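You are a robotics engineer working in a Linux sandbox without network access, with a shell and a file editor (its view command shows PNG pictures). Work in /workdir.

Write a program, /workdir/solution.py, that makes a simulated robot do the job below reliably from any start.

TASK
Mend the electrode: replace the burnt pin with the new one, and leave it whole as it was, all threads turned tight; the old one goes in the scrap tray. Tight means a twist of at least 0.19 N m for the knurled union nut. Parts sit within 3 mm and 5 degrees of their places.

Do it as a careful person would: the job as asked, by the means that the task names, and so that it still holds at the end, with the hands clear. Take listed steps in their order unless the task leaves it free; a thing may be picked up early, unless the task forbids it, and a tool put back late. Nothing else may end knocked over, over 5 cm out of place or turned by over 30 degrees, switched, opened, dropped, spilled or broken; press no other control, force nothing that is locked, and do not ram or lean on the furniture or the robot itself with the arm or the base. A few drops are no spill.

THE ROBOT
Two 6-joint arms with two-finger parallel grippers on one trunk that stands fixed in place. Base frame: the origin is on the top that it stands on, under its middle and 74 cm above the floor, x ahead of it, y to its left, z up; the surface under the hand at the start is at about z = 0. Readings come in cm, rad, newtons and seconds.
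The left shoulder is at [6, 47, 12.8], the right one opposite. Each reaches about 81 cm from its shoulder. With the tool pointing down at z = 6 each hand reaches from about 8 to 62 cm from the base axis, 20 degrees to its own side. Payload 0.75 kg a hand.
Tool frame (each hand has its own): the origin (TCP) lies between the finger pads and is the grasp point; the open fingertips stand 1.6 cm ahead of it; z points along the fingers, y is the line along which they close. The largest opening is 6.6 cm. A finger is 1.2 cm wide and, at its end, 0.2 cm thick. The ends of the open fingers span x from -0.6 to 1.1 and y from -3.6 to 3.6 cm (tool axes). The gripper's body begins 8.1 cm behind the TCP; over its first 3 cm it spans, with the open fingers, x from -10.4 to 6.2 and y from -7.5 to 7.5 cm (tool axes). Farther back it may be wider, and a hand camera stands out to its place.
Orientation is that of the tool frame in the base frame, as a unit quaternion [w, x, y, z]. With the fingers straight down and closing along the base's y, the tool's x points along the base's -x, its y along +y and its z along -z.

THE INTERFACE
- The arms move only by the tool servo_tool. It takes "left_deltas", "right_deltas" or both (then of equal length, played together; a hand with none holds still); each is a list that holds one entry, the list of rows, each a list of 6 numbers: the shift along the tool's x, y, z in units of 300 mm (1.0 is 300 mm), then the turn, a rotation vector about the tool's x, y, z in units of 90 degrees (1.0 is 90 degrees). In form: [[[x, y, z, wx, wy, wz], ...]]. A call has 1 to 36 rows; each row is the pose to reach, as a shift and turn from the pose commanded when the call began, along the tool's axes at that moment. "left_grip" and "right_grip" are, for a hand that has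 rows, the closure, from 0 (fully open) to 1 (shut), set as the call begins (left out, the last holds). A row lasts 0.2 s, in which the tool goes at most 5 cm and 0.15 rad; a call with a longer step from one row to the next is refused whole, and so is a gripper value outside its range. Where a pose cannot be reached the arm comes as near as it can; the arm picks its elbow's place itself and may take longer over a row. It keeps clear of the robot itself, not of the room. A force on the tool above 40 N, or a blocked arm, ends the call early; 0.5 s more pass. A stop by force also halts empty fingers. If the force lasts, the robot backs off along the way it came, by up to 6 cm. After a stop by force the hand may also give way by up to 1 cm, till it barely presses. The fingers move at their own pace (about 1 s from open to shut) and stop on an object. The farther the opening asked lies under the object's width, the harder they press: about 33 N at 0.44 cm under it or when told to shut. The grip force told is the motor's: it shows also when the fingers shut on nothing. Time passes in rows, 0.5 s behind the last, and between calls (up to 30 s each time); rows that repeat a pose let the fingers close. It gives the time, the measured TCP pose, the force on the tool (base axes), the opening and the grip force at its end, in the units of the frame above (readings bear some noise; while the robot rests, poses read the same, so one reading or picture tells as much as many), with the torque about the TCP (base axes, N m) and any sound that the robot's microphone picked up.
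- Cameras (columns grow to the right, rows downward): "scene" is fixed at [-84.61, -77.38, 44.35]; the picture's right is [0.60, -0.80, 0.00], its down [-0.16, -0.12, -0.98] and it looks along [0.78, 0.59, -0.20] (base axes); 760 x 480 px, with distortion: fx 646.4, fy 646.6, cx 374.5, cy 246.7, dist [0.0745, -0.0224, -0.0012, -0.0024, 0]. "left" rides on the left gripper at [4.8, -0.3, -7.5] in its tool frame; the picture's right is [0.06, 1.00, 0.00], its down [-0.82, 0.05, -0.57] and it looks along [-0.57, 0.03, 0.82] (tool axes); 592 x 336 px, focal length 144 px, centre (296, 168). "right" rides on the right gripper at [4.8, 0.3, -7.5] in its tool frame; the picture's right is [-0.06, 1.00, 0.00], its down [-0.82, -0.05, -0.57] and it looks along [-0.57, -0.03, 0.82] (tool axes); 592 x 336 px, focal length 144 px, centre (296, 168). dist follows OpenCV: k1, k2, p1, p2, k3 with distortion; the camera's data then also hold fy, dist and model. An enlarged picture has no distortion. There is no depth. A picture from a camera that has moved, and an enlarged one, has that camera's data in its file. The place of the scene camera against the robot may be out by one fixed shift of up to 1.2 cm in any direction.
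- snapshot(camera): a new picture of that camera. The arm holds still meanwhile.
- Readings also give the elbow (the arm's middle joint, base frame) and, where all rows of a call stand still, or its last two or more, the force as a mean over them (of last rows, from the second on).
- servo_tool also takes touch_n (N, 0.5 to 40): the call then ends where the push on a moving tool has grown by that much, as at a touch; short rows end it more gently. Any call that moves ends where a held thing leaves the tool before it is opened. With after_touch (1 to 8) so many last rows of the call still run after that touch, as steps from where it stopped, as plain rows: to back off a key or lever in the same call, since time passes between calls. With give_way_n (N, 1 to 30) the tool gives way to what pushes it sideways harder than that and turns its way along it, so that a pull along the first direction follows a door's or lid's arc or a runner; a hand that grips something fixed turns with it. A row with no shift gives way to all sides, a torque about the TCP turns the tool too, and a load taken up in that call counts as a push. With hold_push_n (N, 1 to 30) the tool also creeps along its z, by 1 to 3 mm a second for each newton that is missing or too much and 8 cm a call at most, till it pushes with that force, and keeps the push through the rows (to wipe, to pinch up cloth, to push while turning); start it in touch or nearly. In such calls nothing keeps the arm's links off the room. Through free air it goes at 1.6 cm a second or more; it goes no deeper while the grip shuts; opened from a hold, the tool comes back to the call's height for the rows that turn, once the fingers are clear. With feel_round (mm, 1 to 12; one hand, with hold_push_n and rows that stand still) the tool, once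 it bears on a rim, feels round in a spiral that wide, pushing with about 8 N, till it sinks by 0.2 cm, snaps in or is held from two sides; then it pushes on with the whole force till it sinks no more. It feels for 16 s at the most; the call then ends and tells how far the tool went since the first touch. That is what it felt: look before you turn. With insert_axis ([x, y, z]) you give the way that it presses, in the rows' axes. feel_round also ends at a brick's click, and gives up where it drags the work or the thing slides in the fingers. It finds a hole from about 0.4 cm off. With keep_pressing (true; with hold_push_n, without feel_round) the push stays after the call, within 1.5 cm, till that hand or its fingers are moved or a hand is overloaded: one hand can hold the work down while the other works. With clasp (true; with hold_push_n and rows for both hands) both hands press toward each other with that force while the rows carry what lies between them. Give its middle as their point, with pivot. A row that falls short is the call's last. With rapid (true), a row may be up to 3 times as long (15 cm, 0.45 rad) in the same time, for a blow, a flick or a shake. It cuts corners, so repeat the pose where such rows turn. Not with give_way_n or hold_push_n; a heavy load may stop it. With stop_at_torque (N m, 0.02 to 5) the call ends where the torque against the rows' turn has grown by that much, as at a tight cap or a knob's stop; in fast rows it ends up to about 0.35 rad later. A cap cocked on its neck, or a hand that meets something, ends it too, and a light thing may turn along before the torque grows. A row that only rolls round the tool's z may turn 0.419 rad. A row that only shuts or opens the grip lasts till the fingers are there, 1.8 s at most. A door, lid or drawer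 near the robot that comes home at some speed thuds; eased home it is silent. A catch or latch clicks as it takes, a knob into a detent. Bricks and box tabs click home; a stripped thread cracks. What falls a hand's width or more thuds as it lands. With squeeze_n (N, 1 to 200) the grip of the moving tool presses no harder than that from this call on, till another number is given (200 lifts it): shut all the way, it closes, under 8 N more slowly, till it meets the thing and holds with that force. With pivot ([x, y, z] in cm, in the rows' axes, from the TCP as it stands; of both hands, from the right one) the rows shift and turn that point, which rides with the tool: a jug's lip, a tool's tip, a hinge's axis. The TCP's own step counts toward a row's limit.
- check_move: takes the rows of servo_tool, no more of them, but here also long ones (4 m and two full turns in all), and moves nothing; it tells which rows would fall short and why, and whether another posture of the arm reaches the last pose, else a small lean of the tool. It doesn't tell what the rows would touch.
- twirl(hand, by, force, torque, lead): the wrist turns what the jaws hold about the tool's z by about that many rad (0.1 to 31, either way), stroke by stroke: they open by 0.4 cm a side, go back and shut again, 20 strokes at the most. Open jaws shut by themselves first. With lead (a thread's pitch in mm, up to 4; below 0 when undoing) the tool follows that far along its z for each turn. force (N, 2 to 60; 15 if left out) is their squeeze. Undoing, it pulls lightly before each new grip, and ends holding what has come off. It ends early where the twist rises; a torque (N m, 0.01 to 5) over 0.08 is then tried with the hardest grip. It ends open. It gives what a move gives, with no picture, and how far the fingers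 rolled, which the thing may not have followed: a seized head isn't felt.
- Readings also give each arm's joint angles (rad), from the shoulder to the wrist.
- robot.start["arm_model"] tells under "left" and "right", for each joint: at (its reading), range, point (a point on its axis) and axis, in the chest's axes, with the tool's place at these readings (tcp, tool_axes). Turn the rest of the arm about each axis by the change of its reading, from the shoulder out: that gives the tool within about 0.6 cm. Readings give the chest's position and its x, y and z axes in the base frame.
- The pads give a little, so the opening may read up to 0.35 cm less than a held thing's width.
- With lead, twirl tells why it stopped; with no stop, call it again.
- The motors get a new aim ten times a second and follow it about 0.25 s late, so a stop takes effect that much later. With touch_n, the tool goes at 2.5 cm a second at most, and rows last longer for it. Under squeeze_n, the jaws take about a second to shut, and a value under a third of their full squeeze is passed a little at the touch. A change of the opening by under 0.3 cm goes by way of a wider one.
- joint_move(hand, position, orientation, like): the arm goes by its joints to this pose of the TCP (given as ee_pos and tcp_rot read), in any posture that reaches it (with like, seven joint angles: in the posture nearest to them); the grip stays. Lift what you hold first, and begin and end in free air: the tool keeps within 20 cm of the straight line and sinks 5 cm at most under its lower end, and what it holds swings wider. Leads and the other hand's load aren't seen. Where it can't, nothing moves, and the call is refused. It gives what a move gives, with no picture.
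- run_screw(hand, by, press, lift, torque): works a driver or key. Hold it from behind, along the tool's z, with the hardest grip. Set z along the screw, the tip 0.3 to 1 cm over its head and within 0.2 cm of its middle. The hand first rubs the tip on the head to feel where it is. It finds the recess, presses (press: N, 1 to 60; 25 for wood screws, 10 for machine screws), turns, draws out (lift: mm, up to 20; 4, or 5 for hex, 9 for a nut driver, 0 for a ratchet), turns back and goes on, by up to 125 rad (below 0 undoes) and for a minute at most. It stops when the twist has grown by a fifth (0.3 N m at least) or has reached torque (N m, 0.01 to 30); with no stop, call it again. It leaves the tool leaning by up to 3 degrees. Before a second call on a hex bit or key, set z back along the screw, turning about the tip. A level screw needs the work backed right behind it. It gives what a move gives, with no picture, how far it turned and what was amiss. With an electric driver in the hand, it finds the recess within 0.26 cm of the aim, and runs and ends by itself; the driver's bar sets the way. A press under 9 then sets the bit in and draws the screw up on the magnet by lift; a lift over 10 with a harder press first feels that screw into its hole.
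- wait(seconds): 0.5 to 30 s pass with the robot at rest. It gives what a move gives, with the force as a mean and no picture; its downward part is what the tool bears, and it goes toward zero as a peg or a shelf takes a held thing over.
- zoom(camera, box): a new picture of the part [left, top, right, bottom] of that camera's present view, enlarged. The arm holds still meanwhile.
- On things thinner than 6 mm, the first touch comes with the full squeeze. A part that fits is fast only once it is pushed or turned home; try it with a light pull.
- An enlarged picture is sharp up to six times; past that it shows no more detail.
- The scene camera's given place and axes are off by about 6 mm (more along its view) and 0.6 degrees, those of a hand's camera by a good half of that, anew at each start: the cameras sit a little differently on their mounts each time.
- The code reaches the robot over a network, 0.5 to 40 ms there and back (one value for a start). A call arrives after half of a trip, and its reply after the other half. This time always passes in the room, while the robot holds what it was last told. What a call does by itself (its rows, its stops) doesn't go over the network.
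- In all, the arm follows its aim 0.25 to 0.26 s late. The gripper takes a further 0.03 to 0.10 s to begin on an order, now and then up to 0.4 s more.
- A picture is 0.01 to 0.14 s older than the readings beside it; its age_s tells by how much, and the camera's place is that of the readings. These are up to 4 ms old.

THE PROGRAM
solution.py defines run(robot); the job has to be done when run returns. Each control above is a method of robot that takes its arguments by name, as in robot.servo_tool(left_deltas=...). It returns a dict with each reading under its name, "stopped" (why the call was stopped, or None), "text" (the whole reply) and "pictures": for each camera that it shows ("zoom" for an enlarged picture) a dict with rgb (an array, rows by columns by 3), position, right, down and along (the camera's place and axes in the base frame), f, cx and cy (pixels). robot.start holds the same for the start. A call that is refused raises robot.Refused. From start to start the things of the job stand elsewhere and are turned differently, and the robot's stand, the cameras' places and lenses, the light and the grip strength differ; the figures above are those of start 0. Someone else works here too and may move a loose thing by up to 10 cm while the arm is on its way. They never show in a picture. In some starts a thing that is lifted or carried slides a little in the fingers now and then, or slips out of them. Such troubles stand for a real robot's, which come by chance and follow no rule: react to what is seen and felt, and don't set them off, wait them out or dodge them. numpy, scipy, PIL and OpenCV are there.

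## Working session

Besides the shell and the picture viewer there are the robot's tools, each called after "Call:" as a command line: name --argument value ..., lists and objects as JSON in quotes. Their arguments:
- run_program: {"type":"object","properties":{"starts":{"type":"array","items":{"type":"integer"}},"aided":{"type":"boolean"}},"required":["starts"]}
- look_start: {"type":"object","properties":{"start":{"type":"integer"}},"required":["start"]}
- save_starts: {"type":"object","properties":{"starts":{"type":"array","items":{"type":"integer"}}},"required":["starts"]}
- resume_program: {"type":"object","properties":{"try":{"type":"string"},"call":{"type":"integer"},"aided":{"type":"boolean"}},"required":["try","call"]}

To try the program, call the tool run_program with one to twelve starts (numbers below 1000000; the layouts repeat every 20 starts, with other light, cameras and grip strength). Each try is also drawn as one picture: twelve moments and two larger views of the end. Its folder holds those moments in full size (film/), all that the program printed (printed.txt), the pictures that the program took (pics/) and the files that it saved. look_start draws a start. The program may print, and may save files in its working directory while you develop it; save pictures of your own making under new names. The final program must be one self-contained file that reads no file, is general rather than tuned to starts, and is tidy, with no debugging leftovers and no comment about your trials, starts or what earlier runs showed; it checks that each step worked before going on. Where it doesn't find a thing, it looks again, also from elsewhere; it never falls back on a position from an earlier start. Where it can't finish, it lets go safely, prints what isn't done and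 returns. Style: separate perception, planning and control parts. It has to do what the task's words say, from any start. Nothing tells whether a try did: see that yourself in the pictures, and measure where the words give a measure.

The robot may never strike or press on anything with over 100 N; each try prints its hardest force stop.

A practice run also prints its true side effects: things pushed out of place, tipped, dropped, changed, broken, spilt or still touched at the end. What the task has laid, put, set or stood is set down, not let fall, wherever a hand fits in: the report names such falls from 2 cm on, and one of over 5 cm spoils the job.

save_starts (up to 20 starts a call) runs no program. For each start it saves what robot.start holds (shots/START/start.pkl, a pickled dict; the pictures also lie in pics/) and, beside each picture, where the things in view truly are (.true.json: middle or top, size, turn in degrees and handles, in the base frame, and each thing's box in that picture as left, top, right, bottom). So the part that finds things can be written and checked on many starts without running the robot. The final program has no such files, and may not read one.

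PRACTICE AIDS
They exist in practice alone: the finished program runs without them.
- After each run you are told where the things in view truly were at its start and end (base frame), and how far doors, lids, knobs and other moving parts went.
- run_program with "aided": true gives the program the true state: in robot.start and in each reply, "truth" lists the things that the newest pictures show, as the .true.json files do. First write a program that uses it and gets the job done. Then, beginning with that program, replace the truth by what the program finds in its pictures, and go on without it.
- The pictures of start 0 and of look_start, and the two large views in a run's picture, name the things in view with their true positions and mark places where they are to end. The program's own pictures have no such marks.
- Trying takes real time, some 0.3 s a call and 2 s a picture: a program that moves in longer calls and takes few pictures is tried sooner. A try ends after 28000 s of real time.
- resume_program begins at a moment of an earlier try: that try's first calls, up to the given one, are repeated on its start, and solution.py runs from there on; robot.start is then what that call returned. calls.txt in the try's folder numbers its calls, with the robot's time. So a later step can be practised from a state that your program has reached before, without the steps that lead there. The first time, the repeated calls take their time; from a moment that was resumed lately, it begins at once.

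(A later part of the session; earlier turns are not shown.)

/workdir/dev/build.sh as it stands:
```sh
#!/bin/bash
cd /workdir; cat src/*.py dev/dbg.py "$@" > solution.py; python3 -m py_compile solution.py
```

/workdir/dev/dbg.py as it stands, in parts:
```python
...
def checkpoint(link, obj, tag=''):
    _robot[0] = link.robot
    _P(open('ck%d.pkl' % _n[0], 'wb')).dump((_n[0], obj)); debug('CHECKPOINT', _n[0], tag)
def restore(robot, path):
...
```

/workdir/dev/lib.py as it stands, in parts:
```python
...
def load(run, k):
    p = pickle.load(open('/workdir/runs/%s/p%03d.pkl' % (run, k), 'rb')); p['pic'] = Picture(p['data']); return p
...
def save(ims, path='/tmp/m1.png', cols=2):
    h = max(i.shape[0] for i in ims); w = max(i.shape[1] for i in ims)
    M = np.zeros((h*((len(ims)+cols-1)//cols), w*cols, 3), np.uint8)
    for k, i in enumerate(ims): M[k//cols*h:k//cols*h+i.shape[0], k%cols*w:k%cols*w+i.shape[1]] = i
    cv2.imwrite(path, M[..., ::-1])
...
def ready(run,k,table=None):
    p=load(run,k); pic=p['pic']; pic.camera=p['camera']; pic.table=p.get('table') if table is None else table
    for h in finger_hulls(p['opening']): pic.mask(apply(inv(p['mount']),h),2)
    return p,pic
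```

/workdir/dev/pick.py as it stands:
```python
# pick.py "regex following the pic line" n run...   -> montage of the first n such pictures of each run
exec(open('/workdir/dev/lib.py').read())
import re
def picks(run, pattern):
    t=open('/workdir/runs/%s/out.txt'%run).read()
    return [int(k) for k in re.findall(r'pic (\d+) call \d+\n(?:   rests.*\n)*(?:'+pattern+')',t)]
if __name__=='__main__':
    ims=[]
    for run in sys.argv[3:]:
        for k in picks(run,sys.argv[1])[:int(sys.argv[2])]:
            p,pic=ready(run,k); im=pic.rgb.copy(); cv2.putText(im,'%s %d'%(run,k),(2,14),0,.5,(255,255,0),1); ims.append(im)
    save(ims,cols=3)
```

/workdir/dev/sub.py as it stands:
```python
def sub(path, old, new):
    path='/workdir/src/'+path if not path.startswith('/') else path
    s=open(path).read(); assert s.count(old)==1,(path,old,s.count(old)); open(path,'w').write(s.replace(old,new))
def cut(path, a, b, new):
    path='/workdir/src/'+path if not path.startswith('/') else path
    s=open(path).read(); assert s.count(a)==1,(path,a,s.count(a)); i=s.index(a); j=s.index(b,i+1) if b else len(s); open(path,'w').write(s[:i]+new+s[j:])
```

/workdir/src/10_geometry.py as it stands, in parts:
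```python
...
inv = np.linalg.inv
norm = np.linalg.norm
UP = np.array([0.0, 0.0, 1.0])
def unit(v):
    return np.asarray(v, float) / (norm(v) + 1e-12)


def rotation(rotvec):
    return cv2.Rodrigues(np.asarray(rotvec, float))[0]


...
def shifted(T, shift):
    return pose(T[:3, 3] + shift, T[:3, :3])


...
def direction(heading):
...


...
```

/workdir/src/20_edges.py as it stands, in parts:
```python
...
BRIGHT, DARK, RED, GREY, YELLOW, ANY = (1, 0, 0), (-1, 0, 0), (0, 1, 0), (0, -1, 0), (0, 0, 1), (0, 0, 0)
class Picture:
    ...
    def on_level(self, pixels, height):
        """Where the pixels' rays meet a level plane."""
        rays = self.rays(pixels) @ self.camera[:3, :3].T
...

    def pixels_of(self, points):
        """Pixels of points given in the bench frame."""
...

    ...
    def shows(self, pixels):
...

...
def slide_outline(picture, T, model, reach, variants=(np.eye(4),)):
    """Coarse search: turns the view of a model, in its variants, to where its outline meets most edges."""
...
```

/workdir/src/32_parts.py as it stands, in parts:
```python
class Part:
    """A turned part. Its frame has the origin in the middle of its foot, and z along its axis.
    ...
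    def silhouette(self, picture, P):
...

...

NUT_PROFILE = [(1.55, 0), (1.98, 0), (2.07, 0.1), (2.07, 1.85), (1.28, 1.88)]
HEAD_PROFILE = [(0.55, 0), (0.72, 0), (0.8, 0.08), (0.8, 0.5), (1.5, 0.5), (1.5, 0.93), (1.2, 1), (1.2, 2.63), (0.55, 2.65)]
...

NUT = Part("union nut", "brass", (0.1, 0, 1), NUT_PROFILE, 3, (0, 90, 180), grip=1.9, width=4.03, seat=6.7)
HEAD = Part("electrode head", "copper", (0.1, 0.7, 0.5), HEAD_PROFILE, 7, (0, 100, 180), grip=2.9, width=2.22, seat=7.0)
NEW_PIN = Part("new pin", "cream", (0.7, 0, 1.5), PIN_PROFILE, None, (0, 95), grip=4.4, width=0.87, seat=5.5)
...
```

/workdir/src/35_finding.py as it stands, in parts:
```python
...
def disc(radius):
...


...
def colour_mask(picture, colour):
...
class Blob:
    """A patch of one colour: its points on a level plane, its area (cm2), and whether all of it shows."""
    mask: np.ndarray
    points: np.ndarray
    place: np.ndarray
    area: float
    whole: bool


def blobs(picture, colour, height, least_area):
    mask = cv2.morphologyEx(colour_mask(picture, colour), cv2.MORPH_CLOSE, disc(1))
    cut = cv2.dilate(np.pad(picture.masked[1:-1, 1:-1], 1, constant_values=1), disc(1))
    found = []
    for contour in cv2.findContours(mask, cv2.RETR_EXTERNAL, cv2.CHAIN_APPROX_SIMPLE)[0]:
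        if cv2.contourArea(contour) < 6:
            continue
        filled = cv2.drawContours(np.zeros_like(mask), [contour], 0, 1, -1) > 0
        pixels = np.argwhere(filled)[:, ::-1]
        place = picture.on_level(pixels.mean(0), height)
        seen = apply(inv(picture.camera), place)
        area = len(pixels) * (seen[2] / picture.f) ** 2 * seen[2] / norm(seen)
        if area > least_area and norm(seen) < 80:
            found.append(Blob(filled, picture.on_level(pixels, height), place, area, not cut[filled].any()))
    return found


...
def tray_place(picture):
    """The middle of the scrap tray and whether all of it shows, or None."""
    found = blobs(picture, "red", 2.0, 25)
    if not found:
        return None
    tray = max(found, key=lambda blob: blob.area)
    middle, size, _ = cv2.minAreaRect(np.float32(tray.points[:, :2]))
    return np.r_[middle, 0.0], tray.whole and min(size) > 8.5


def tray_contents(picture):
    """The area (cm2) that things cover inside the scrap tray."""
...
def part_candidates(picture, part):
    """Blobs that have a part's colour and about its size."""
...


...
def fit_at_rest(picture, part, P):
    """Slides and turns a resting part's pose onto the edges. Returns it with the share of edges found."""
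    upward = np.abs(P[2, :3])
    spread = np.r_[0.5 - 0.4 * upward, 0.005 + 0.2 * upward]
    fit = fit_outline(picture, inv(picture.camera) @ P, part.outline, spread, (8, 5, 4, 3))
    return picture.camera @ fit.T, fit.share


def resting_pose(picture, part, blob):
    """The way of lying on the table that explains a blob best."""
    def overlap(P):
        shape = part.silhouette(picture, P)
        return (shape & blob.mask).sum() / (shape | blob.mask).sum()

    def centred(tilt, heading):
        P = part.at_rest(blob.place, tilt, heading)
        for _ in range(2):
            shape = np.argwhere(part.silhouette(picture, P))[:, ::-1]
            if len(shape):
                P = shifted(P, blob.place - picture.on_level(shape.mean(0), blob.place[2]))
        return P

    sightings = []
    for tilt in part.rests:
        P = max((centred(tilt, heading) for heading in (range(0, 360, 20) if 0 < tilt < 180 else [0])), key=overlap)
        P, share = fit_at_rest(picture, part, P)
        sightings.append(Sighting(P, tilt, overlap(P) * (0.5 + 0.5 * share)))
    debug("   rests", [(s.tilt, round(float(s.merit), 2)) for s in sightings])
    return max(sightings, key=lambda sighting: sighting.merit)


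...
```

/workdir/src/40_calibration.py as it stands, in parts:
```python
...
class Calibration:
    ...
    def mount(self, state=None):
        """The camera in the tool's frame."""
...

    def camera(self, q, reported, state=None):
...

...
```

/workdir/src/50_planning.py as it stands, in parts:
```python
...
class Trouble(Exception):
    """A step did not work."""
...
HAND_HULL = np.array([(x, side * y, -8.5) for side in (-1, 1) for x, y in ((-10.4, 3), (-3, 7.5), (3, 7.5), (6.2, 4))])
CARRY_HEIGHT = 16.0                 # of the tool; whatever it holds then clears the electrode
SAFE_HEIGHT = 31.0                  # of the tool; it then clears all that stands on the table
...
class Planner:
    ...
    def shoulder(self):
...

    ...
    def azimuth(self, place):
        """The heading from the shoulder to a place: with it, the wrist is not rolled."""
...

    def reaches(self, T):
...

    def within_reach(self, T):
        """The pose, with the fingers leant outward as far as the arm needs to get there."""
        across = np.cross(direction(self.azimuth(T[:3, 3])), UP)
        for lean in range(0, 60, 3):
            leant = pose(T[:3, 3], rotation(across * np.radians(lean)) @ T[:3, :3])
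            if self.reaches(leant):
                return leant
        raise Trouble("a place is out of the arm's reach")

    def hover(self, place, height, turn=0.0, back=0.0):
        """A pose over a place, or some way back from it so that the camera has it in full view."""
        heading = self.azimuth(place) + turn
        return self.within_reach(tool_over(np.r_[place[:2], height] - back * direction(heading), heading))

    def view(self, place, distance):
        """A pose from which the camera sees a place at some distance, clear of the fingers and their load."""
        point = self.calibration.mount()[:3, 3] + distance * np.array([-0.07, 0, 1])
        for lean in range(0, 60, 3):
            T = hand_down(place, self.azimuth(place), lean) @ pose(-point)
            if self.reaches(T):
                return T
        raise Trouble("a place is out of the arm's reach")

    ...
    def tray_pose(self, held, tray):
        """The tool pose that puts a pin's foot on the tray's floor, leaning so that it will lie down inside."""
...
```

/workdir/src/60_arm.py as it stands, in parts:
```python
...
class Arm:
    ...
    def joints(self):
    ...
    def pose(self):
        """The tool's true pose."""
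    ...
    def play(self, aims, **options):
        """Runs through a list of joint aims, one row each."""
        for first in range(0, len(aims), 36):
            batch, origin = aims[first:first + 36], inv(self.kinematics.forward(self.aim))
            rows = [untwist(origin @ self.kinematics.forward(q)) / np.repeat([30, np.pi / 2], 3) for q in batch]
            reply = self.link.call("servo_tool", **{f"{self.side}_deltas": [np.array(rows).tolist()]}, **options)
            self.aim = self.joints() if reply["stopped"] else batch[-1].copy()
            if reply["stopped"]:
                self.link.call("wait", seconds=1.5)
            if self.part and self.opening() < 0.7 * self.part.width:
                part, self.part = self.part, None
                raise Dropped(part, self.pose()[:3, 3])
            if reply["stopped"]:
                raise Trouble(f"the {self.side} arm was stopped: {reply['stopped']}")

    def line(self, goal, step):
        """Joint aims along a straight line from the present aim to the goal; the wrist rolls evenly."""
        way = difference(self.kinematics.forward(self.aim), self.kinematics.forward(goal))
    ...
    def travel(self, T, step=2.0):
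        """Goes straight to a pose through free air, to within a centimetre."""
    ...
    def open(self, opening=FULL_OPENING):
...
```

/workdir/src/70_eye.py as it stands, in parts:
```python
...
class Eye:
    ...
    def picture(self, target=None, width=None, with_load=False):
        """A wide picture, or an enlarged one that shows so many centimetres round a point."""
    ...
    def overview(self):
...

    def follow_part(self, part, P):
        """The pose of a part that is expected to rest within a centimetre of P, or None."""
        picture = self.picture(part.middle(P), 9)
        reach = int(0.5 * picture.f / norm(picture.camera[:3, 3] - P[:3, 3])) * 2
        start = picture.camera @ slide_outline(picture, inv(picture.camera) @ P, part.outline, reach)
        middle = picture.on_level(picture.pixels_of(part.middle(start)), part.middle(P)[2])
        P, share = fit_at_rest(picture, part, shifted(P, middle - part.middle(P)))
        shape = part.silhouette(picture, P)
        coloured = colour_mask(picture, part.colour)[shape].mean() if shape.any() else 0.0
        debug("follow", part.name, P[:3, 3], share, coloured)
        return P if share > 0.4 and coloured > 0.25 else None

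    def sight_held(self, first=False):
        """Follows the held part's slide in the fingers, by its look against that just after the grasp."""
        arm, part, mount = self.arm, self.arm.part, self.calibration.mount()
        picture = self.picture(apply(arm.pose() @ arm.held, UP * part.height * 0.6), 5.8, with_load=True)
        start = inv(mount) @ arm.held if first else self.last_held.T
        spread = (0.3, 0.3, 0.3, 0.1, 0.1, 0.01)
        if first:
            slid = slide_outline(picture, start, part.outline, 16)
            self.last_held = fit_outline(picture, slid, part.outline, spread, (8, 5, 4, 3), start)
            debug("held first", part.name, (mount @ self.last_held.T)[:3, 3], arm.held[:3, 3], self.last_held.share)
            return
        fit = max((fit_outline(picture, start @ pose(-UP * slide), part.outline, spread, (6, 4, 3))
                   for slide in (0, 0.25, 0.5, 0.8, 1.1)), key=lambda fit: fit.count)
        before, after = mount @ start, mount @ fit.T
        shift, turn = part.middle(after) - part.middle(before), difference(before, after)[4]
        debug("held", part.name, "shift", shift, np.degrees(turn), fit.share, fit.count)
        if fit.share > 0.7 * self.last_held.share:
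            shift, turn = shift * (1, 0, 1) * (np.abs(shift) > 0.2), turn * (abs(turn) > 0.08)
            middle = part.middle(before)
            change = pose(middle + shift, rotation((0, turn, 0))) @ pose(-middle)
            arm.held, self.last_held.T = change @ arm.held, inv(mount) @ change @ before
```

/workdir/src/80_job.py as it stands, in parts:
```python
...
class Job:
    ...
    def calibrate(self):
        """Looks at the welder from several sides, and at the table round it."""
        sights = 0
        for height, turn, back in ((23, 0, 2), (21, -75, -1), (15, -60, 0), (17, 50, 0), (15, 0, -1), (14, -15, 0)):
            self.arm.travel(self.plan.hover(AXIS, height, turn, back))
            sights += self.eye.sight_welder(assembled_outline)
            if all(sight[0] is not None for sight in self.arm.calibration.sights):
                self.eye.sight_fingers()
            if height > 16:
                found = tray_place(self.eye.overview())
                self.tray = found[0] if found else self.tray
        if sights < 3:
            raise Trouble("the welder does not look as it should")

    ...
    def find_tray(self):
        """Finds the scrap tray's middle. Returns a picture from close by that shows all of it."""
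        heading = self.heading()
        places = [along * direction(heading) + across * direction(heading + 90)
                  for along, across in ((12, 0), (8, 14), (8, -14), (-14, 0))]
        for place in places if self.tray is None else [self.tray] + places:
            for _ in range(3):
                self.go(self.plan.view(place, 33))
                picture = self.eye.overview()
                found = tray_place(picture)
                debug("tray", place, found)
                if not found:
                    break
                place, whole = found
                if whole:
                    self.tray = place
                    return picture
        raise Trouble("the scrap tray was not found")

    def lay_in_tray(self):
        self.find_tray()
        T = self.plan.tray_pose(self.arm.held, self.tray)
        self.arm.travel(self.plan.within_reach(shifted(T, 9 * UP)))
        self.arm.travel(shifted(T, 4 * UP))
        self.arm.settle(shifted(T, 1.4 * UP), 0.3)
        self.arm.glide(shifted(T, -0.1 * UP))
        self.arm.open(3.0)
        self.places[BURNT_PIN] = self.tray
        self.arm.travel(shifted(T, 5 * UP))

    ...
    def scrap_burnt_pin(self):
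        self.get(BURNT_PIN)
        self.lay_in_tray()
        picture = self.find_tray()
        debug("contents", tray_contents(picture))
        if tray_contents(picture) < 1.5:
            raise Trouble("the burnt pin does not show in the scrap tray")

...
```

```bash
cd /workdir; python3 - <<'EOF'
exec(open('/workdir/dev/sub.py').read())
cut('32_parts.py','NUT_PROFILE = ',None,'''NUT_PROFILE = [(1.55, 0), (2.01, 0), (2.1, 0.1), (2.1, 1.92), (1.29, 1.95)]
HEAD_PROFILE = [(0.55, 0), (0.72, 0), (0.8, 0.08), (0.8, 0.5), (1.5, 0.5), (1.5, 0.93), (1.2, 1), (1.2, 2.62),
                (1.13, 2.7), (0.58, 2.7)]
PIN_PROFILE = [(0, 0), (0.76, 0), (0.82, 0.06), (0.82, 1.45), (0.5, 1.6), (0.5, 4.85), (0.4, 5.3), (0.17, 5.75),
               (0, 5.75)]

NUT = Part("union nut", "brass", (0.1, 0, 1), NUT_PROFILE, 3, (0, 90, 180), grip=1.9, width=4.03, seat=6.7)
HEAD = Part("electrode head", "copper", (0.1, 0.7, 0.5), HEAD_PROFILE, 8, (0, 100, 180), grip=2.9, width=2.22, seat=7.0)
NEW_PIN = Part("new pin", "cream", (0.7, 0, 1.5), PIN_PROFILE, 7, (0, 95), grip=4.4, width=0.87, seat=5.5)
BURNT_PIN = Part("burnt pin", "black", DARK, PIN_PROFILE, None, (0, 95), grip=4.6, width=0.87, seat=5.5)
''')
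cut('70_eye.py','    def follow_part','    def sight_held','''    def follow_part(self, part, P):
        return followed_pose(self.picture(part.middle(P), 9), part, P)

''')
sub('35_finding.py','''def resting_pose(picture, part, blob):''','''def followed_pose(picture, part, P):
    """The pose of a part that is expected to rest within a centimetre of P, or None."""
    reach = 2 * int(0.5 * picture.f / norm(picture.camera[:3, 3] - P[:3, 3]))
    slid = picture.camera @ slide_outline(picture, inv(picture.camera) @ P, part.outline, reach)
    middle = picture.on_level(picture.pixels_of(part.middle(slid)), part.middle(P)[2])
    P, share = fit_at_rest(picture, part, shifted(P, middle - part.middle(P)))
    shape = part.silhouette(picture, P)
    coloured = colour_mask(picture, part.colour)[shape].mean() if shape.any() else 0.0
    debug("follow", part.name, P[:3, 3], share, coloured)
    return P if share > 0.55 and coloured > 0.15 else None


def resting_pose(picture, part, blob):''')
sub('35_finding.py','''    return np.r_[middle, 0.0], tray.whole and min(size) > 8.5''','''    debug("   size", size, tray.whole)
    return np.r_[middle, 0.0], min(size) > 9.3 and max(size) > 12.3''')
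sub('35_finding.py','''    """A patch of one colour: its points on a level plane, its area (cm2), and whether all of it shows."""''','''    """A patch of one colour: its points on a level plane, their middle and its area (cm2)."""''')
sub('50_planning.py','np.array([-0.07, 0, 1])','UP')
cut('50_planning.py','    def within_reach','    def hover','''    def passes_trunk(self, place):
        """Whether the arm gets to a place without meeting the trunk."""
        way, trunk = ((point - self.shoulder()) * (1, 1, 0) for point in (place, self.trunk()))
        nearest = np.clip(trunk @ unit(way), 0, norm(way)) * unit(way)
        return norm(trunk - nearest) > 5 and (np.cross(way, trunk)[2] > 0 or norm(way) < norm(trunk))

    def before_trunk(self, place):
        while not self.passes_trunk(place):
            place = place + (1.0, 0, 0)
        return place

    def within_reach(self, T):
        """The pose, moved clear of the trunk, with the fingers leant outward as far as the arm needs to get there."""
        place = self.before_trunk(T[:3, 3])
        across = np.cross(direction(self.azimuth(place)), UP)
        for lean in range(0, 60, 3):
            leant = pose(place, rotation(across * np.radians(lean)) @ T[:3, :3])
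            if self.reaches(leant):
                return leant
        raise Trouble("a place is out of the arm's reach")

''')
sub('50_planning.py','''        point = self.calibration.mount()[:3, 3] + distance * UP
''','''        point, place = self.calibration.mount()[:3, 3] + distance * UP, self.before_trunk(place)
''')
sub('60_arm.py','''            self.aim = self.joints() if reply["stopped"] else batch[-1].copy()
            if reply["stopped"]:
''','''            short = "out of reach" in reply["text"]
            self.aim = self.joints() if reply["stopped"] else self.joints() - self.sag if short else batch[-1].copy()
            if reply["stopped"]:
''')
sub('60_arm.py','''                raise Trouble(f"the {self.side} arm was stopped: {reply['stopped']}")
''','''                raise Trouble(f"the {self.side} arm was stopped: {reply['stopped']}")
            if short:
                raise Trouble(f"the {self.side} arm fell short of its goal")
''')
EOF
cat > /tmp/a.py <<'EOF'
exec(open('/workdir/dev/pick.py').read().split("if __name__")[0])
def debug(*a): print(*[round(float(x), 2) if isinstance(x, (float, np.floating)) else x for x in a],end=' | ')
rng=np.random.default_rng(0)
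for run in sorted(glob.glob('/workdir/runs/01[48]_start*')):
    run=run.split('/')[-1]
    t=open('/workdir/runs/%s/out.txt'%run).read()
    it=re.findall(r'pic (\d+) call \d+\nfollow ([a-z ]+) \[(.*?)\]',t)[:4]+re.findall(r'pic (\d+) call \d+\n(?:   rests.*\n)*sight (new pin) \(array\(\[(.*?)\]',t)[:3]
    for k,n,v in it:
        part={'new pin':NEW_PIN,'electrode head':HEAD,'union nut':NUT}[n]
        p,pic=ready(run,int(k)); P=pose([float(x) for x in v.replace(',',' ').split()]); P[2,3]=0
        print(run,k,end=' ')
        followed_pose(pic,part,P); followed_pose(pic,part,shifted(P,(.4,-.4,0))); followed_pose(pic,part,shifted(P,(-1.5,1.5,0))); print()
    for k in picks(run,'tray')[:3]:
        p,pic=ready(run,k); print(tray_place(pic), round(tray_contents(pic),2))
for s in (40,54,56,57):
    run='014_start%d'%s
    t=open('/workdir/runs/%s/out.txt'%run).read().split('CHECKPOINT')[0]
    p,pic=ready(run,int(re.findall(r'pic (\d+) call',t)[-1])); print(tray_contents(pic))
EOF
python3 /tmp/a.py | sed 's/follow //g; s/electrode //g; s/union //g'; grep 'contents' runs/018_start67/out.txt
```

```text
014_start40 19 new pin [10.309 -8.75   0.016] 0.78 0.8 | new pin [10.307 -8.753  0.022] 0.8 0.8 | new pin [ 8.803 -7.263 -0.001] 0.11 0.0 | 
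014_start40 20 new pin [10.27  -8.771  0.083] 0.82 0.77 | new pin [10.27  -8.773  0.086] 0.82 0.77 | new pin [ 9.436 -6.434  0.034] 0.11 0.11 | 
014_start40 21 new pin [10.276 -8.754  0.066] 0.91 0.59 | new pin [10.277 -8.756  0.07 ] 0.91 0.59 | new pin [ 9.334 -7.033  0.012] 0.19 0.16 | 
   size (10.83071231842041, 15.294370651245117) False | (array([ 0.556, 22.866,  0.   ]), True) 0.0
014_start54 19 new pin [-6.838  8.579 -0.009] 0.79 0.78 | new pin [-6.838  8.579 -0.009] 0.79 0.78 | new pin [-7.531  9.85  -0.006] 0.11 0.22 | 
014_start54 20 new pin [-6.785  8.584 -0.004] 0.85 0.89 | new pin [-6.785  8.584 -0.003] 0.85 0.89 | new pin [-8.254 10.175 -0.   ] 0.03 0.0 | 
014_start54 21 new pin [-6.761  8.608 -0.049] 0.9 0.63 | new pin [-6.761  8.608 -0.049] 0.9 0.63 | new pin [-7.65   9.753  0.038] 0.27 0.05 | 
   size (10.863348960876465, 15.366830825805664) False | (array([ 0.801, 22.949,  0.   ]), True) 0.0
014_start56 21 new pin [ -5.883 -21.401   0.013] 0.75 0.95 | new pin [ -5.884 -21.402   0.015] 0.76 0.95 | new pin [ -7.53  -19.949  -0.004] 0.13 0.0 | 
014_start56 22 new pin [ -5.86  -21.433   0.089] 0.84 0.88 | new pin [ -5.868 -21.445   0.136] 0.83 0.88 | new pin [ -7.353 -19.114  -0.004] 0.29 0.0 | 
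014_start56 23 new pin [ -5.842 -21.377   0.099] 0.9 0.89 | new pin [ -5.848 -21.389   0.129] 0.89 0.89 | new pin [ -7.973 -19.413  -0.055] 0.25 0.0 | 
   size (10.867483139038086, 15.092391014099121) False | (array([ 0.394, 22.961,  0.   ]), True) 0.0
014_start57 21 new pin [ -1.059 -25.204   0.02 ] 0.79 0.96 | new pin [ -1.056 -25.202   0.003] 0.79 0.96 | new pin [ -3.181 -24.786  -0.003] 0.16 0.0 | 
014_start57 22 new pin [ -1.018 -25.189   0.079] 0.82 0.96 | new pin [ -1.013 -25.186   0.064] 0.8 0.96 | new pin [ -2.157 -22.736   0.018] 0.2 0.0 | 
014_start57 23 new pin [ -0.991 -25.194   0.077] 0.89 0.94 | new pin [ -0.99  -25.193   0.076] 0.87 0.94 | new pin [ -2.596 -23.627  -0.027] 0.21 0.0 | 
   size (10.960991859436035, 15.266067504882812) False | (array([ 0.628, 23.027,  0.   ]), True) 0.0
018_start40 25 nut [  6.428 -14.875   0.064] 0.8 0.76 | nut [  6.442 -14.847   0.002] 0.76 0.76 | nut [  4.306 -12.372   0.017] 0.14 0.22 | 
018_start40 28 nut [  6.472 -14.824   0.01 ] 0.73 0.75 | nut [  6.478 -14.84    0.012] 0.79 0.75 | nut [  4.308 -12.27   -0.019] 0.13 0.2 | 
018_start40 31 nut [  6.443 -14.864   0.012] 0.67 0.76 | nut [  6.453 -14.864  -0.009] 0.67 0.76 | nut [  4.33  -12.252  -0.011] 0.15 0.2 | 
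018_start40 34 nut [  6.46  -14.845  -0.007] 0.77 0.76 | nut [  6.46  -14.838  -0.009] 0.68 0.76 | nut [  4.332 -12.249   0.003] 0.17 0.2 | 
018_start56 25 nut [-9.357 -6.282 -0.038] 0.87 0.76 | nut [-9.357 -6.287 -0.025] 0.9 0.76 | nut [-11.263  -3.544   0.003] 0.12 0.22 | 
018_start56 30 head [ -7.394 -13.408  -0.001] 0.95 0.92 | head [ -7.399 -13.431   0.058] 0.95 0.92 | head [ -8.908 -12.817  -0.021] 0.2 0.32 | 
018_start56 33 head [ -7.442 -13.434   0.003] 0.93 0.91 | head [ -7.436 -13.425  -0.025] 0.94 0.91 | head [ -9.015 -12.713   0.036] 0.19 0.29 | 
018_start56 36 head [ -7.396 -13.435   0.003] 0.9 0.92 | head [ -7.395 -13.424  -0.015] 0.88 0.92 | head [ -9.048 -12.826   0.022] 0.12 0.29 | 
   size (10.911590576171875, 14.859710693359375) True | (array([ 0.398, 22.898,  0.   ]), True) 0.0
   size (10.820281982421875, 14.7501802444458) True | (array([ 0.334, 22.774,  0.   ]), True) 0.0
   size (10.787837982177734, 14.77668571472168) True | (array([ 0.324, 22.764,  0.   ]), True) 0.0
018_start61 25 nut [ 9.398 -0.122 -0.066] 0.89 0.75 | nut [ 9.397 -0.124 -0.06 ] 0.88 0.75 | nut [7.27  2.418 0.008] 0.14 0.22 | 
018_start61 30 head [ 9.462  5.176 -0.092] 0.91 0.91 | head [ 9.462  5.176 -0.092] 0.91 0.91 | head [7.943 5.866 0.018] 0.14 0.3 | 
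   size (10.703237533569336, 14.265061378479004) True | (array([ 0.873, 22.587,  0.   ]), True) 0.0
   size (10.689549446105957, 14.563944816589355) True | (array([ 0.784, 22.767,  0.   ]), True) 0.0
   size (10.68210506439209, 14.762978553771973) True | (array([ 0.776, 22.889,  0.   ]), True) 0.0
018_start62 24 nut [-9.447 -2.569 -0.004] 0.84 0.76 | nut [-9.448 -2.56  -0.024] 0.87 0.76 | nut [-11.968  -0.354   0.006] 0.18 0.21 | 
018_start62 29 head [ -8.29  -10.493  -0.016] 0.95 0.94 | head [ -8.291 -10.52    0.048] 0.96 0.93 | head [-8.991 -9.069  0.032] 0.17 0.41 | 
   size (10.910467147827148, 14.232383728027344) True | (array([ 1.775, 23.082,  0.   ]), True) 0.0
   size (10.804497718811035, 14.160757064819336) True | (array([ 1.697, 22.775,  0.   ]), True) 0.0
   size (10.77285385131836, 14.173188209533691) True | (array([ 1.692, 22.761,  0.   ]), True) 0.0
018_start63 25 nut [ 9.44  -0.127 -0.113] 0.88 0.77 | nut [ 9.441 -0.134 -0.095] 0.87 0.77 | nut [7.233 2.285 0.029] 0.12 0.22 | 
018_start63 30 head [ 9.497 -6.806 -0.053] 0.88 0.92 | head [ 9.497 -6.807 -0.054] 0.87 0.92 | head [ 8.005 -6.119 -0.015] 0.14 0.31 | 
   size (10.70032787322998, 14.110167503356934) True | (array([ 0.917, 22.662,  0.   ]), True) 0.0
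   size (10.702427864074707, 14.09672737121582) True | (array([ 0.924, 22.691,  0.   ]), True) 0.0
   size (10.702872276306152, 14.081676483154297) True | (array([ 0.907, 22.695,  0.   ]), True) 0.0
018_start67 25 nut [  6.982 -11.846  -0.035] 0.73 0.78 | nut [  6.98  -11.85   -0.025] 0.72 0.78 | nut [ 4.705 -9.395  0.016] 0.14 0.21 | 
018_start67 30 head [ -7.57  -13.904  -0.004] 0.99 0.92 | head [ -7.57  -13.902  -0.007] 0.99 0.92 | head [ -8.112 -12.696  -0.005] 0.11 0.5 | 
018_start67 41 new pin [  4.699 -19.437   0.097] 0.83 0.94 | new pin [  4.699 -19.438   0.101] 0.83 0.94 | new pin [  3.2   -17.951  -0.015] 0.08 0.0 | 
018_start67 44 new pin [  4.691 -19.441   0.128] 0.83 0.95 | new pin [  4.687 -19.451   0.157] 0.83 0.94 | new pin [  3.321 -17.791   0.002] 0.09 0.0 | 
018_start67 40 new pin [  4.708 -19.436   0.017] 0.73 0.97 | new pin [  4.708 -19.435   0.013] 0.72 0.97 | new pin [  3.342 -17.098   0.002] 0.09 0.0 | 
018_start67 43 new pin [  4.704 -19.413   0.089] 0.75 0.95 | new pin [  4.713 -19.392   0.016] 0.74 0.96 | new pin [  3.461 -19.035  -0.005] 0.06 0.1 | 
018_start67 47 new pin [  4.698 -19.42    0.017] 0.75 0.95 | new pin [  4.698 -19.421   0.025] 0.77 0.96 | new pin [  3.394 -17.742   0.002] 0.04 0.0 | 
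   size (10.726076126098633, 14.855887413024902) True | (array([ 0.355, 22.81 ,  0.   ]), True) 0.0
   size (10.779744148254395, 14.821425437927246) True | (array([ 0.339, 22.793,  0.   ]), True) 0.0
   size (10.755373001098633, 14.881272315979004) True | (array([ 0.315, 22.799,  0.   ]), True) 0.0
5.321171375162793
5.414647090117939
5.777735282406948
5.98247268423792
contents 1.574
```

```bash
cd /workdir; python3 - <<'EOF'
exec(open('/workdir/dev/sub.py').read())
sub('35_finding.py','''    debug("   size", size, tray.whole)
    return np.r_[middle, 0.0], min(size) > 9.3 and max(size) > 12.3''','''    return np.r_[middle, 0.0], min(size) > 10.1 and max(size) > 13.3''')
sub('35_finding.py','''    whole: bool
''','')
sub('35_finding.py','''    cut = cv2.dilate(np.pad(picture.masked[1:-1, 1:-1], 1, constant_values=1), disc(1))
''','')
sub('35_finding.py',', area, not cut[filled].any()))',', area))')
sub('80_job.py','''"""Finds the scrap tray's middle. Returns a picture from close by that shows all of it."""''','''"""Goes to where the camera sees all of the scrap tray, and notes its middle."""''')
sub('80_job.py','''                picture = self.eye.overview()
                found = tray_place(picture)
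''','''                found = tray_place(self.eye.overview())
''')
sub('80_job.py','''                    return picture
''','''                    return
''')
sub('80_job.py','''        picture = self.find_tray()
''','''        self.find_tray()
        picture = self.eye.picture(self.tray, 20)
''')
sub('80_job.py','''        self.arm.travel(self.plan.within_reach(shifted(T, 9 * UP)))
''','''        self.arm.travel(self.plan.within_reach(shifted(T, 9 * UP)))
        self.eye.sight_held()
        T = self.plan.tray_pose(self.arm.held, self.tray)
''')
EOF
dev/build.sh
```

```text
(no output)
```

Call:
run_program --starts '[40,56,62,63]' --aided true

```text
start 40: the program ran to its end; ended at 756 s after 358 calls; force stops 0; side effects: none; picture: runs/019_start40/film.png
truly, at the start (base frame, cm): new pin middle [18.1, -18.8, 2.9], turned -78.0 degrees; electrode head middle [8.0, -10.0, 8.4], turned -90.0 degrees; knurled union nut middle [8.0, -10.0, 7.7], turned -90.0 degrees; burnt pin middle [8.0, -10.0, 8.4], turned -90.0 degrees; scrap tray top [8.5, 12.5, 0.4], turned -87.0 degrees; pin stand middle [7.5, -26.5, 1.0], turned -90.0 degrees
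truly, at the end (base frame, cm): new pin middle [8.0, -10.0, 8.4], turned -91.0 degrees; electrode head middle [8.0, -10.0, 8.4], turned 157.0 degrees; knurled union nut middle [8.0, -10.0, 7.7], turned 41.0 degrees; burnt pin middle [8.1, 9.6, 1.1], turned 17.0 degrees; scrap tray top [8.5, 12.5, 0.4], turned -87.0 degrees; pin stand middle [7.5, -26.5, 1.0], turned -90.0 degrees; leaflet middle [33.1, -1.4, 13.3], turned -91.0 degrees; scrap tray middle [8.5, 12.5, 1.5], turned -87.0 degrees
Trouble: the electrode head slipped out of the fingers.
The union nut is tight: the wrist read 0.58 N m.
The electrode is mended.

start 56: the program ran to its end; ended at 783 s after 373 calls; force stops 0; side effects: none; picture: runs/019_start56/film.png
truly, at the start (base frame, cm): new pin middle [16.7, -21.4, 2.9], turned -110.0 degrees; electrode head middle [23.0, 0.0, 8.4], turned -90.0 degrees; knurled union nut middle [23.0, 0.0, 7.7], turned -90.0 degrees; burnt pin middle [23.0, 0.0, 8.4], turned -90.0 degrees; scrap tray top [23.5, 22.5, 0.4], turned -87.0 degrees; leaflet middle [46.8, 2.0, 13.3], turned -98.0 degrees; scrap tray middle [23.5, 22.5, 1.5], turned -87.0 degrees; pin stand middle [22.5, -16.5, 1.0], turned -90.0 degrees
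truly, at the end (base frame, cm): new pin middle [23.0, 0.0, 8.4], turned -108.0 degrees; electrode head middle [23.0, 0.0, 8.4], turned -80.0 degrees; knurled union nut middle [23.0, 0.0, 7.7], turned 14.0 degrees; burnt pin middle [23.7, 20.0, 1.1], turned 146.0 degrees; scrap tray top [23.5, 22.5, 0.4], turned -87.0 degrees; pin stand middle [22.5, -16.5, 1.0], turned -90.0 degrees; leaflet middle [46.8, 2.0, 13.3], turned -98.0 degrees; scrap tray middle [23.5, 22.5, 1.5], turned -87.0 degrees
The union nut is tight: the wrist read 0.69 N m.
The electrode is mended.

start 62: the program ran to its end; ended at 736 s after 352 calls; force stops 0; side effects: none; picture: runs/019_start62/film.png
truly, at the start (base frame, cm): new pin middle [22.8, -8.3, 2.9], turned 165.0 degrees; electrode head middle [13.0, -10.0, 8.4], turned -90.0 degrees; knurled union nut middle [13.0, -10.0, 7.7], turned -90.0 degrees; burnt pin middle [13.0, -10.0, 8.4], turned -90.0 degrees; pin stand middle [12.5, -26.5, 1.0], turned -90.0 degrees; leaflet middle [40.8, -8.4, 13.3], turned -91.0 degrees
truly, at the end (base frame, cm): new pin middle [13.0, -10.0, 8.4], turned -179.0 degrees; electrode head middle [13.0, -10.0, 8.4], turned -85.0 degrees; knurled union nut middle [13.0, -10.0, 7.7], turned -103.0 degrees; burnt pin middle [13.9, 9.9, 1.1], turned 13.0 degrees; scrap tray top [13.5, 12.5, 0.4], turned -87.0 degrees; pin stand middle [12.5, -26.5, 1.0], turned -90.0 degrees; leaflet middle [40.8, -8.4, 13.3], turned -91.0 degrees; scrap tray middle [13.5, 12.5, 1.5], turned -87.0 degrees
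The union nut is tight: the wrist read 0.49 N m.
The electrode is mended.

start 63: the program ran to its end; ended at 364 s after 180 calls; force stops 0; side effects: none; picture: runs/019_start63/film.png
truly, at the start (base frame, cm): new pin middle [8.2, -33.5, 2.9], turned -41.0 degrees; electrode head middle [8.0, -10.0, 8.4], turned -90.0 degrees; knurled union nut middle [8.0, -10.0, 7.7], turned -90.0 degrees; burnt pin middle [8.0, -10.0, 8.4], turned -90.0 degrees; scrap tray top [8.5, 12.5, 0.4], turned -87.0 degrees; pin stand middle [7.5, -26.5, 1.0], turned -90.0 degrees; leaflet middle [42.8, 0.2, 13.3], turned -91.0 degrees
truly, at the end (base frame, cm): new pin middle [8.2, -33.5, 2.9], turned -41.0 degrees; electrode head middle [17.4, -3.4, 1.4], turned -60.0 degrees; knurled union nut middle [17.4, -9.9, 1.0], turned 27.0 degrees; burnt pin middle [8.3, 9.5, 1.1], turned 14.0 degrees; scrap tray top [8.5, 12.5, 0.4], turned -87.0 degrees; pin stand middle [7.5, -26.5, 1.0], turned -90.0 degrees; scrap tray middle [8.5, 12.5, 1.5], turned -87.0 degrees; leaflet middle [42.8, 0.2, 13.3], turned -91.0 degrees
Trouble: a place is out of the arm's reach.
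Trouble: a place is out of the arm's reach.
Trouble: a place is out of the arm's reach.
Trouble: a place is out of the arm's reach.
Not done: fitting the new pin, fitting the head, tightening the union nut, checking the electrode.
```

```bash
cd /workdir; cp solution.py dev/sol_019.py; grep -B14 -A14 TROUBLE runs/019_start40/out.txt | grep -v ' sag' | cut -c1-230; echo; grep -B8 -m1 TROUBLE runs/019_start63/out.txt | cut -c1-200;  for s in 40 56 62; do echo == $s; grep '^held \|truth\|foot\|contents\|^welder' runs/019_start$s/out.txt | grep -v 'first union' | tail -n +8| cut -c1-150; grep '^screw' runs/019_start$s/out.txt | tail -9; done
```

```text
shut 2.24
  pic 26 call 111
held first electrode head [ 0.21 -0.07  3.02] [0.32 0.01 2.93] 0.718
glide [ 0.08  0.3  10.73] miss [-0.03 -0.11 -0.59] [-0.73 -0.03  0.  ]
glide [ 0.08  0.3  10.73] miss [-0.04 -0.11 -0.11] [-0.33  0.03 -0.16]
glide [ 0.08  0.3  10.73] miss [-0.01 -0.06 -0.05] [-0.09 -0.22  0.  ]
glide [ 0.08  0.3  11.53] miss [-0.03 -0.05  0.09] [ 0.    0.01 -0.16]
glide [ 0.08  0.3  12.43] miss [-0.06 -0.04  0.06] [0.01 0.17 0.17]
glide [ 0.08  0.3  13.33] miss [ 0.07  0.01 -0.07] [-0.09  0.09 -0.07]
glide [ 0.08  0.3  14.93] miss [ 0.05  0.01 -0.08] [-0.17 -0.15  0.02]
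  pic 27 call 120
spot [ 7.5 11.5  0. ]
  pic 28 call 122
TROUBLE the electrode head slipped out of the fingers 273.9
  pic 29 call 127
  pic 30 call 129
   rests [(0, 0.96), (100, 0.55), (180, 0.78)]
sight electrode head (array([ 7.42, 11.93, -0.01]), 0, np.float64(0.96))
glide [ 7.41 12.13  5.5 ] miss [0.09 0.01 0.2 ] [ 0.29 -0.12 -0.07]
  pic 31 call 133
follow electrode head [ 7.43 11.95 -0.03] 0.87 0.862
glide [ 7.42 12.15  2.9 ] miss [-0.05  0.12  0.07] [ 0.21 -0.04 -0.08]
glide [ 7.42 12.15  2.9 ] miss [-0.01 -0.04 -0.25] [-0.2   0.04  0.25]
glide [ 7.42 12.15  2.9 ] miss [-0.06  0.01 -0.2 ] [-0.04  0.21 -0.08]
  pic 32 call 137
follow electrode head [ 7.46 11.97 -0.1 ] 0.851 0.879

glide [ 0.81 20.6   4.74] miss [0.01 0.04 0.12] [ 0.06  0.05 -0.22]
  pic 34 call 162
tray [ 0.93 22.69  0.  ] (array([ 0.95, 22.66,  0.  ]), True)
  pic 35 call 163
contents 6.537
CHECKPOINT 163 scrapping the burnt pin
  pic 36 call 165
  pic 37 call 167
TROUBLE a place is out of the arm's reach 350.2
== 40
held union nut shift [-0.07 -0.01  0.06] -1.197 0.759 82
held first electrode head [ 0.21 -0.07  3.02] [0.32 0.01 2.93] 0.718
held first electrode head [ 0.26 -0.03  2.85] [ 0.22 -0.    2.71] 0.868
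held electrode head shift [ 0.01 -0.01 -0.03] -1.262 0.922 71
held first burnt pin [ 0.18 -0.05  4.76] [0.22 0.01 4.71] 0.907
held burnt pin shift [-0.02  0.02  0.41] -4.884 0.932 41
contents 6.571
held first new pin [ 0.17 -0.03  4.47] [0.19 0.   4.43] 0.945
held new pin shift [-0.05 -0.04  0.12] 0.996 0.679 38
held new pin shift [-0.18 -0.03  1.18] 2.471 0.645 40
   truth [8.0, -10.0, 11.2] tilt 0 true-believed [-0.   -0.03  0.06]
  foot [-0.    0.08  6.88] for 6.8
  foot [0.04 0.09 5.43] for 5.5
held first electrode head [ 0.17 -0.01  2.83] [ 0.12 -0.    2.93] 0.947
held electrode head shift [-0. -0. -0.] -0.38 0.935 72
held electrode head shift [-0.  0. -0.] -0.361 0.948 73
   truth [8.0, -10.0, 13.2] tilt 0 true-believed [ 0.03 -0.05 -0.04]
  foot [ 0.08 -0.04 10.5 ] for 10.5
  foot [-0.04 -0.11  9.23] for 9.3
  foot [-0.02  0.01  7.97] for 8.0
  foot [0.03 0.09 7.02] for 7.0
held union nut shift [-0.01 -0.    0.28] -3.785 0.796 90
held union nut shift [-0.03  0.   -0.04] -0.005 0.778 84
   truth [8.1, -10.0, 12.6] tilt 0 true-believed [0.04 0.01 0.08]
  foot [-0.01 -0.01 10.25] for 10.2
  foot [-0.06  0.06  9.33] for 9.1
  foot [0.01 0.12 8.26] for 8.1
  foot [0.06 0.01 7.19] for 7.45
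welder 0.968 179 [-0.02  0.01 -0.03  0.02 -0.01  0.01]
screw 1380.0 twist 0.07 lag -4.036 [ 0.1  -0.05  8.65] 4.01
screw 1390.0 twist 0.0 lag -3.132 [ 0.1  -0.05  8.64] 4.01
screw 1400.0 twist 0.04 lag -5.367 [ 0.09 -0.05  8.64] 4.01
screw 1405.0 twist 0.07 lag -6.03 [ 0.09 -0.06  8.63] 4.01
screw 1415.0 twist 0.07 lag -2.324 [ 0.1  -0.07  8.59] 4.01
screw 1425.0 twist 0.2 lag -8.917 [ 0.09 -0.07  8.59] 4.01
screw 1435.0 twist 0.32 lag -11.462 [ 0.08 -0.08  8.58] 4.01
screw 1438.0 twist 0.17 lag -10.521 [ 0.07 -0.08  8.58] 4.01
screw 1448.0 twist 0.58 lag -22.048 [ 0.01 -0.15  8.55] 4.05
== 56
held union nut shift [0.01 0.02 0.2 ] -0.167 0.823 93
held first electrode head [ 0.06 -0.03  2.68] [ 0.21 -0.    3.09] 0.653
held electrode head shift [ 0.02 -0.02  0.42] 0.069 0.963 77
held first burnt pin [ 0.24 -0.07  4.66] [0.25 0.01 4.58] 0.767
held burnt pin shift [-0.06  0.03  0.28] -4.046 1.0 43
contents 5.854
held first new pin [0.18 0.01 4.49] [0.25 0.01 4.34] 0.923
held new pin shift [ 0.03  0.01 -0.06] -0.246 0.736 39
held new pin shift [-0.05  0.    0.1 ] 0.414 0.66 35
   truth [23.1, 0.0, 11.4] tilt 0 true-believed [ 0.02 -0.07 -0.04]
held new pin shift [-0.07 -0.01  0.15] 0.684 0.925 49
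  foot [-0.04  0.1   7.35] for 6.8
  foot [-0.    0.09  5.51] for 5.5
held first electrode head [ 0.23 -0.03  2.85] [ 0.19 -0.    2.85] 0.935
held electrode head shift [ 0.03  0.   -0.07] -3.812 0.863 69
held electrode head shift [ 0.03  0.   -0.07] -3.528 0.877 71
   truth [23.1, -0.1, 13.2] tilt 0 true-believed [ 0.04 -0.1  -0.01]
  foot [-0.08  0.01 10.56] for 10.5
  foot [ 0.02 -0.12  9.47] for 9.3
held electrode head shift [-0.12 -0.03  0.16] 0.546 0.921 70
  foot [0.05 0.05 8.6 ] for 8.0
  foot [-0.01  0.09  7.05] for 7.0
held union nut shift [-0.04  0.01  0.22] -3.186 0.782 97
held union nut shift [-0.03  0.02 -0.03] -2.667 0.726 90
   truth [23.1, 0.0, 12.7] tilt 0 true-believed [ 0.06 -0.05  0.15]
held union nut shift [-0.03  0.01 -0.  ] -2.869 0.712 89
  foot [ 0.02  0.05 10.54] for 10.2
held union nut shift [ 0.02  0.04 -0.09] -2.266 0.658 79
  foot [ 0.09 -0.04  9.41] for 9.1
held union nut shift [ 0.02  0.05 -0.09] -1.83 0.686 83
  foot [0.07 0.01 8.66] for 8.1
held union nut shift [ 0.03  0.06 -0.11] -1.502 0.664 81
  foot [0.17 0.31 8.27] for 7.45
  foot [0.03 0.12 7.66] for 7.45
welder 0.97 195 [ 0.01 -0.03  0.05 -0.11  0.05 -0.05]
screw 1425.0 twist -0.01 lag -0.831 [-0.01 -0.03  8.56] 4.0
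screw 1435.0 twist -0.03 lag -1.611 [-0.01 -0.03  8.56] 4.0
screw 1445.0 twist 0.04 lag -1.381 [-0.02 -0.01  8.54] 4.0
screw 1455.0 twist 0.14 lag -5.163 [-0.02 -0.    8.54] 4.0
screw 1465.0 twist 0.21 lag -9.981 [-0.02  0.    8.53] 4.0
screw 1468.0 twist 0.2 lag -11.137 [-0.01 -0.02  8.53] 4.0
screw 1478.0 twist 0.267 lag -11.033 [-0.01 -0.02  8.53] 4.0
screw 1481.0 twist 0.447 lag -16.217 [-0.01 -0.02  8.52] 4.0
screw 1484.0 twist 0.687 lag -22.408 [-0.03 -0.03  8.53] 4.0
== 62
held union nut shift [-0.02  0.01 -0.06] -1.316 0.858 97
held first electrode head [-0.02  0.    2.98] [0.27 0.   2.95] 0.579
held electrode head shift [ 0.1  -0.02  0.11] -1.644 0.864 70
held first burnt pin [-0.02 -0.09  4.18] [ 0.03 -0.01  4.5 ] 0.781
held burnt pin shift [-0.13  0.02  0.92] -4.547 0.976 40
contents 6.278
held first new pin [ 0.21 -0.05  4.6 ] [ 0.26 -0.01  4.48] 0.929
held new pin shift [-0.09 -0.01  0.22] 0.754 0.732 41
held new pin shift [-0.04 -0.02  0.95] -0.114 0.594 41
   truth [13.1, -10.0, 11.2] tilt 0 true-believed [ 0.1  -0.05  0.03]
  foot [-0.11  0.04  6.84] for 6.8
  foot [-0.11  0.07  5.43] for 5.5
held first electrode head [ 0.06 -0.03  2.83] [ 0.15 -0.    2.85] 0.838
held electrode head shift [ 0.04  0.02 -0.08] -4.38 0.907 68
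held electrode head shift [ 0.05  0.   -0.12] -4.87 0.831 64
   truth [13.0, -10.0, 13.3] tilt 1 true-believed [ 0.05 -0.01  0.1 ]
  foot [-0.09 -0.25 10.63] for 10.5
held electrode head shift [-0.01 -0.01 -0.04] -0.757 0.821 64
  foot [ 0.01 -0.02  9.61] for 9.3
  foot [-0.08  0.1   8.23] for 8.0
  foot [-0.12  0.11  6.98] for 7.0
held union nut shift [-0.01 -0.02 -0.01] -0.484 0.798 91
held union nut shift [-0.02 -0.01  0.03] -0.16 0.719 82
   truth [13.1, -10.1, 12.6] tilt 0 true-believed [ 0.1  -0.1   0.08]
  foot [-0.02 -0.06 10.29] for 10.2
  foot [0.04 0.05 9.34] for 9.1
  foot [0.06 0.01 8.32] for 8.1
  foot [-0.14  0.16  7.26] for 7.45
welder 0.973 179 [-0.    0.01 -0.    0.06  0.01  0.08]
screw 1415.0 twist -0.07 lag -3.558 [-0.16  0.04  8.68] 4.1
screw 1425.0 twist 0.15 lag -4.085 [-0.17  0.04  8.67] 4.1
screw 1435.0 twist 0.09 lag -4.564 [-0.18  0.03  8.67] 4.07
screw 1445.0 twist 0.333 lag -5.026 [-0.19  0.04  8.67] 4.01
screw 1448.0 twist 0.313 lag -9.066 [-0.2   0.04  8.67] 4.01
screw 1451.0 twist 0.25 lag -13.108 [-0.2   0.05  8.66] 4.01
screw 1454.0 twist 0.26 lag -11.153 [-0.21  0.03  8.65] 4.01
screw 1457.0 twist 0.34 lag -16.202 [-0.22  0.03  8.66] 4.01
screw 1460.0 twist 0.487 lag -19.256 [-0.22  0.    8.65] 4.03
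```

```bash
cd /workdir; sed -n '116,126p' runs/019_start40/calls.txt; cat > /tmp/a.py <<'EOF'
exec(open('/workdir/dev/pick.py').read().split("if __name__")[0])
ims=[]
for run,k in (('019_start40',26),('019_start40',27),('019_start40',28),('019_start40',29),('019_start63',36),('019_start63',37)):
    p,pic=ready(run,k); im=pic.rgb.copy()
    if '63' in run:
        for b in part_candidates(pic,NEW_PIN): print(k,b.place,b.area); im[b.mask]=(255,0,255)
    ims.append(im)
for run in ('019_start40','019_start62','019_start56'):
    for k in picks(run,'held new pin')[1:2]: ims.append(load(run,k)['pic'].rgb)
save(ims,cols=3)
EOF
python3 /tmp/a.py
```

```text
116 260.5 s servo_tool
117 263.0 s servo_tool
118 266.1 s servo_tool
119 268.1 s servo_tool
120 268.1 s snapshot
121 270.6 s servo_tool
122 270.6 s snapshot
123 272.0 s servo_tool
124 273.9 s servo_tool
125 276.4 s servo_tool
126 279.2 s servo_tool
37 [-0.975 -6.754  2.875] 0.6455758763855254
37 [  0.021 -23.57    2.875] 1.6208231928562304
```

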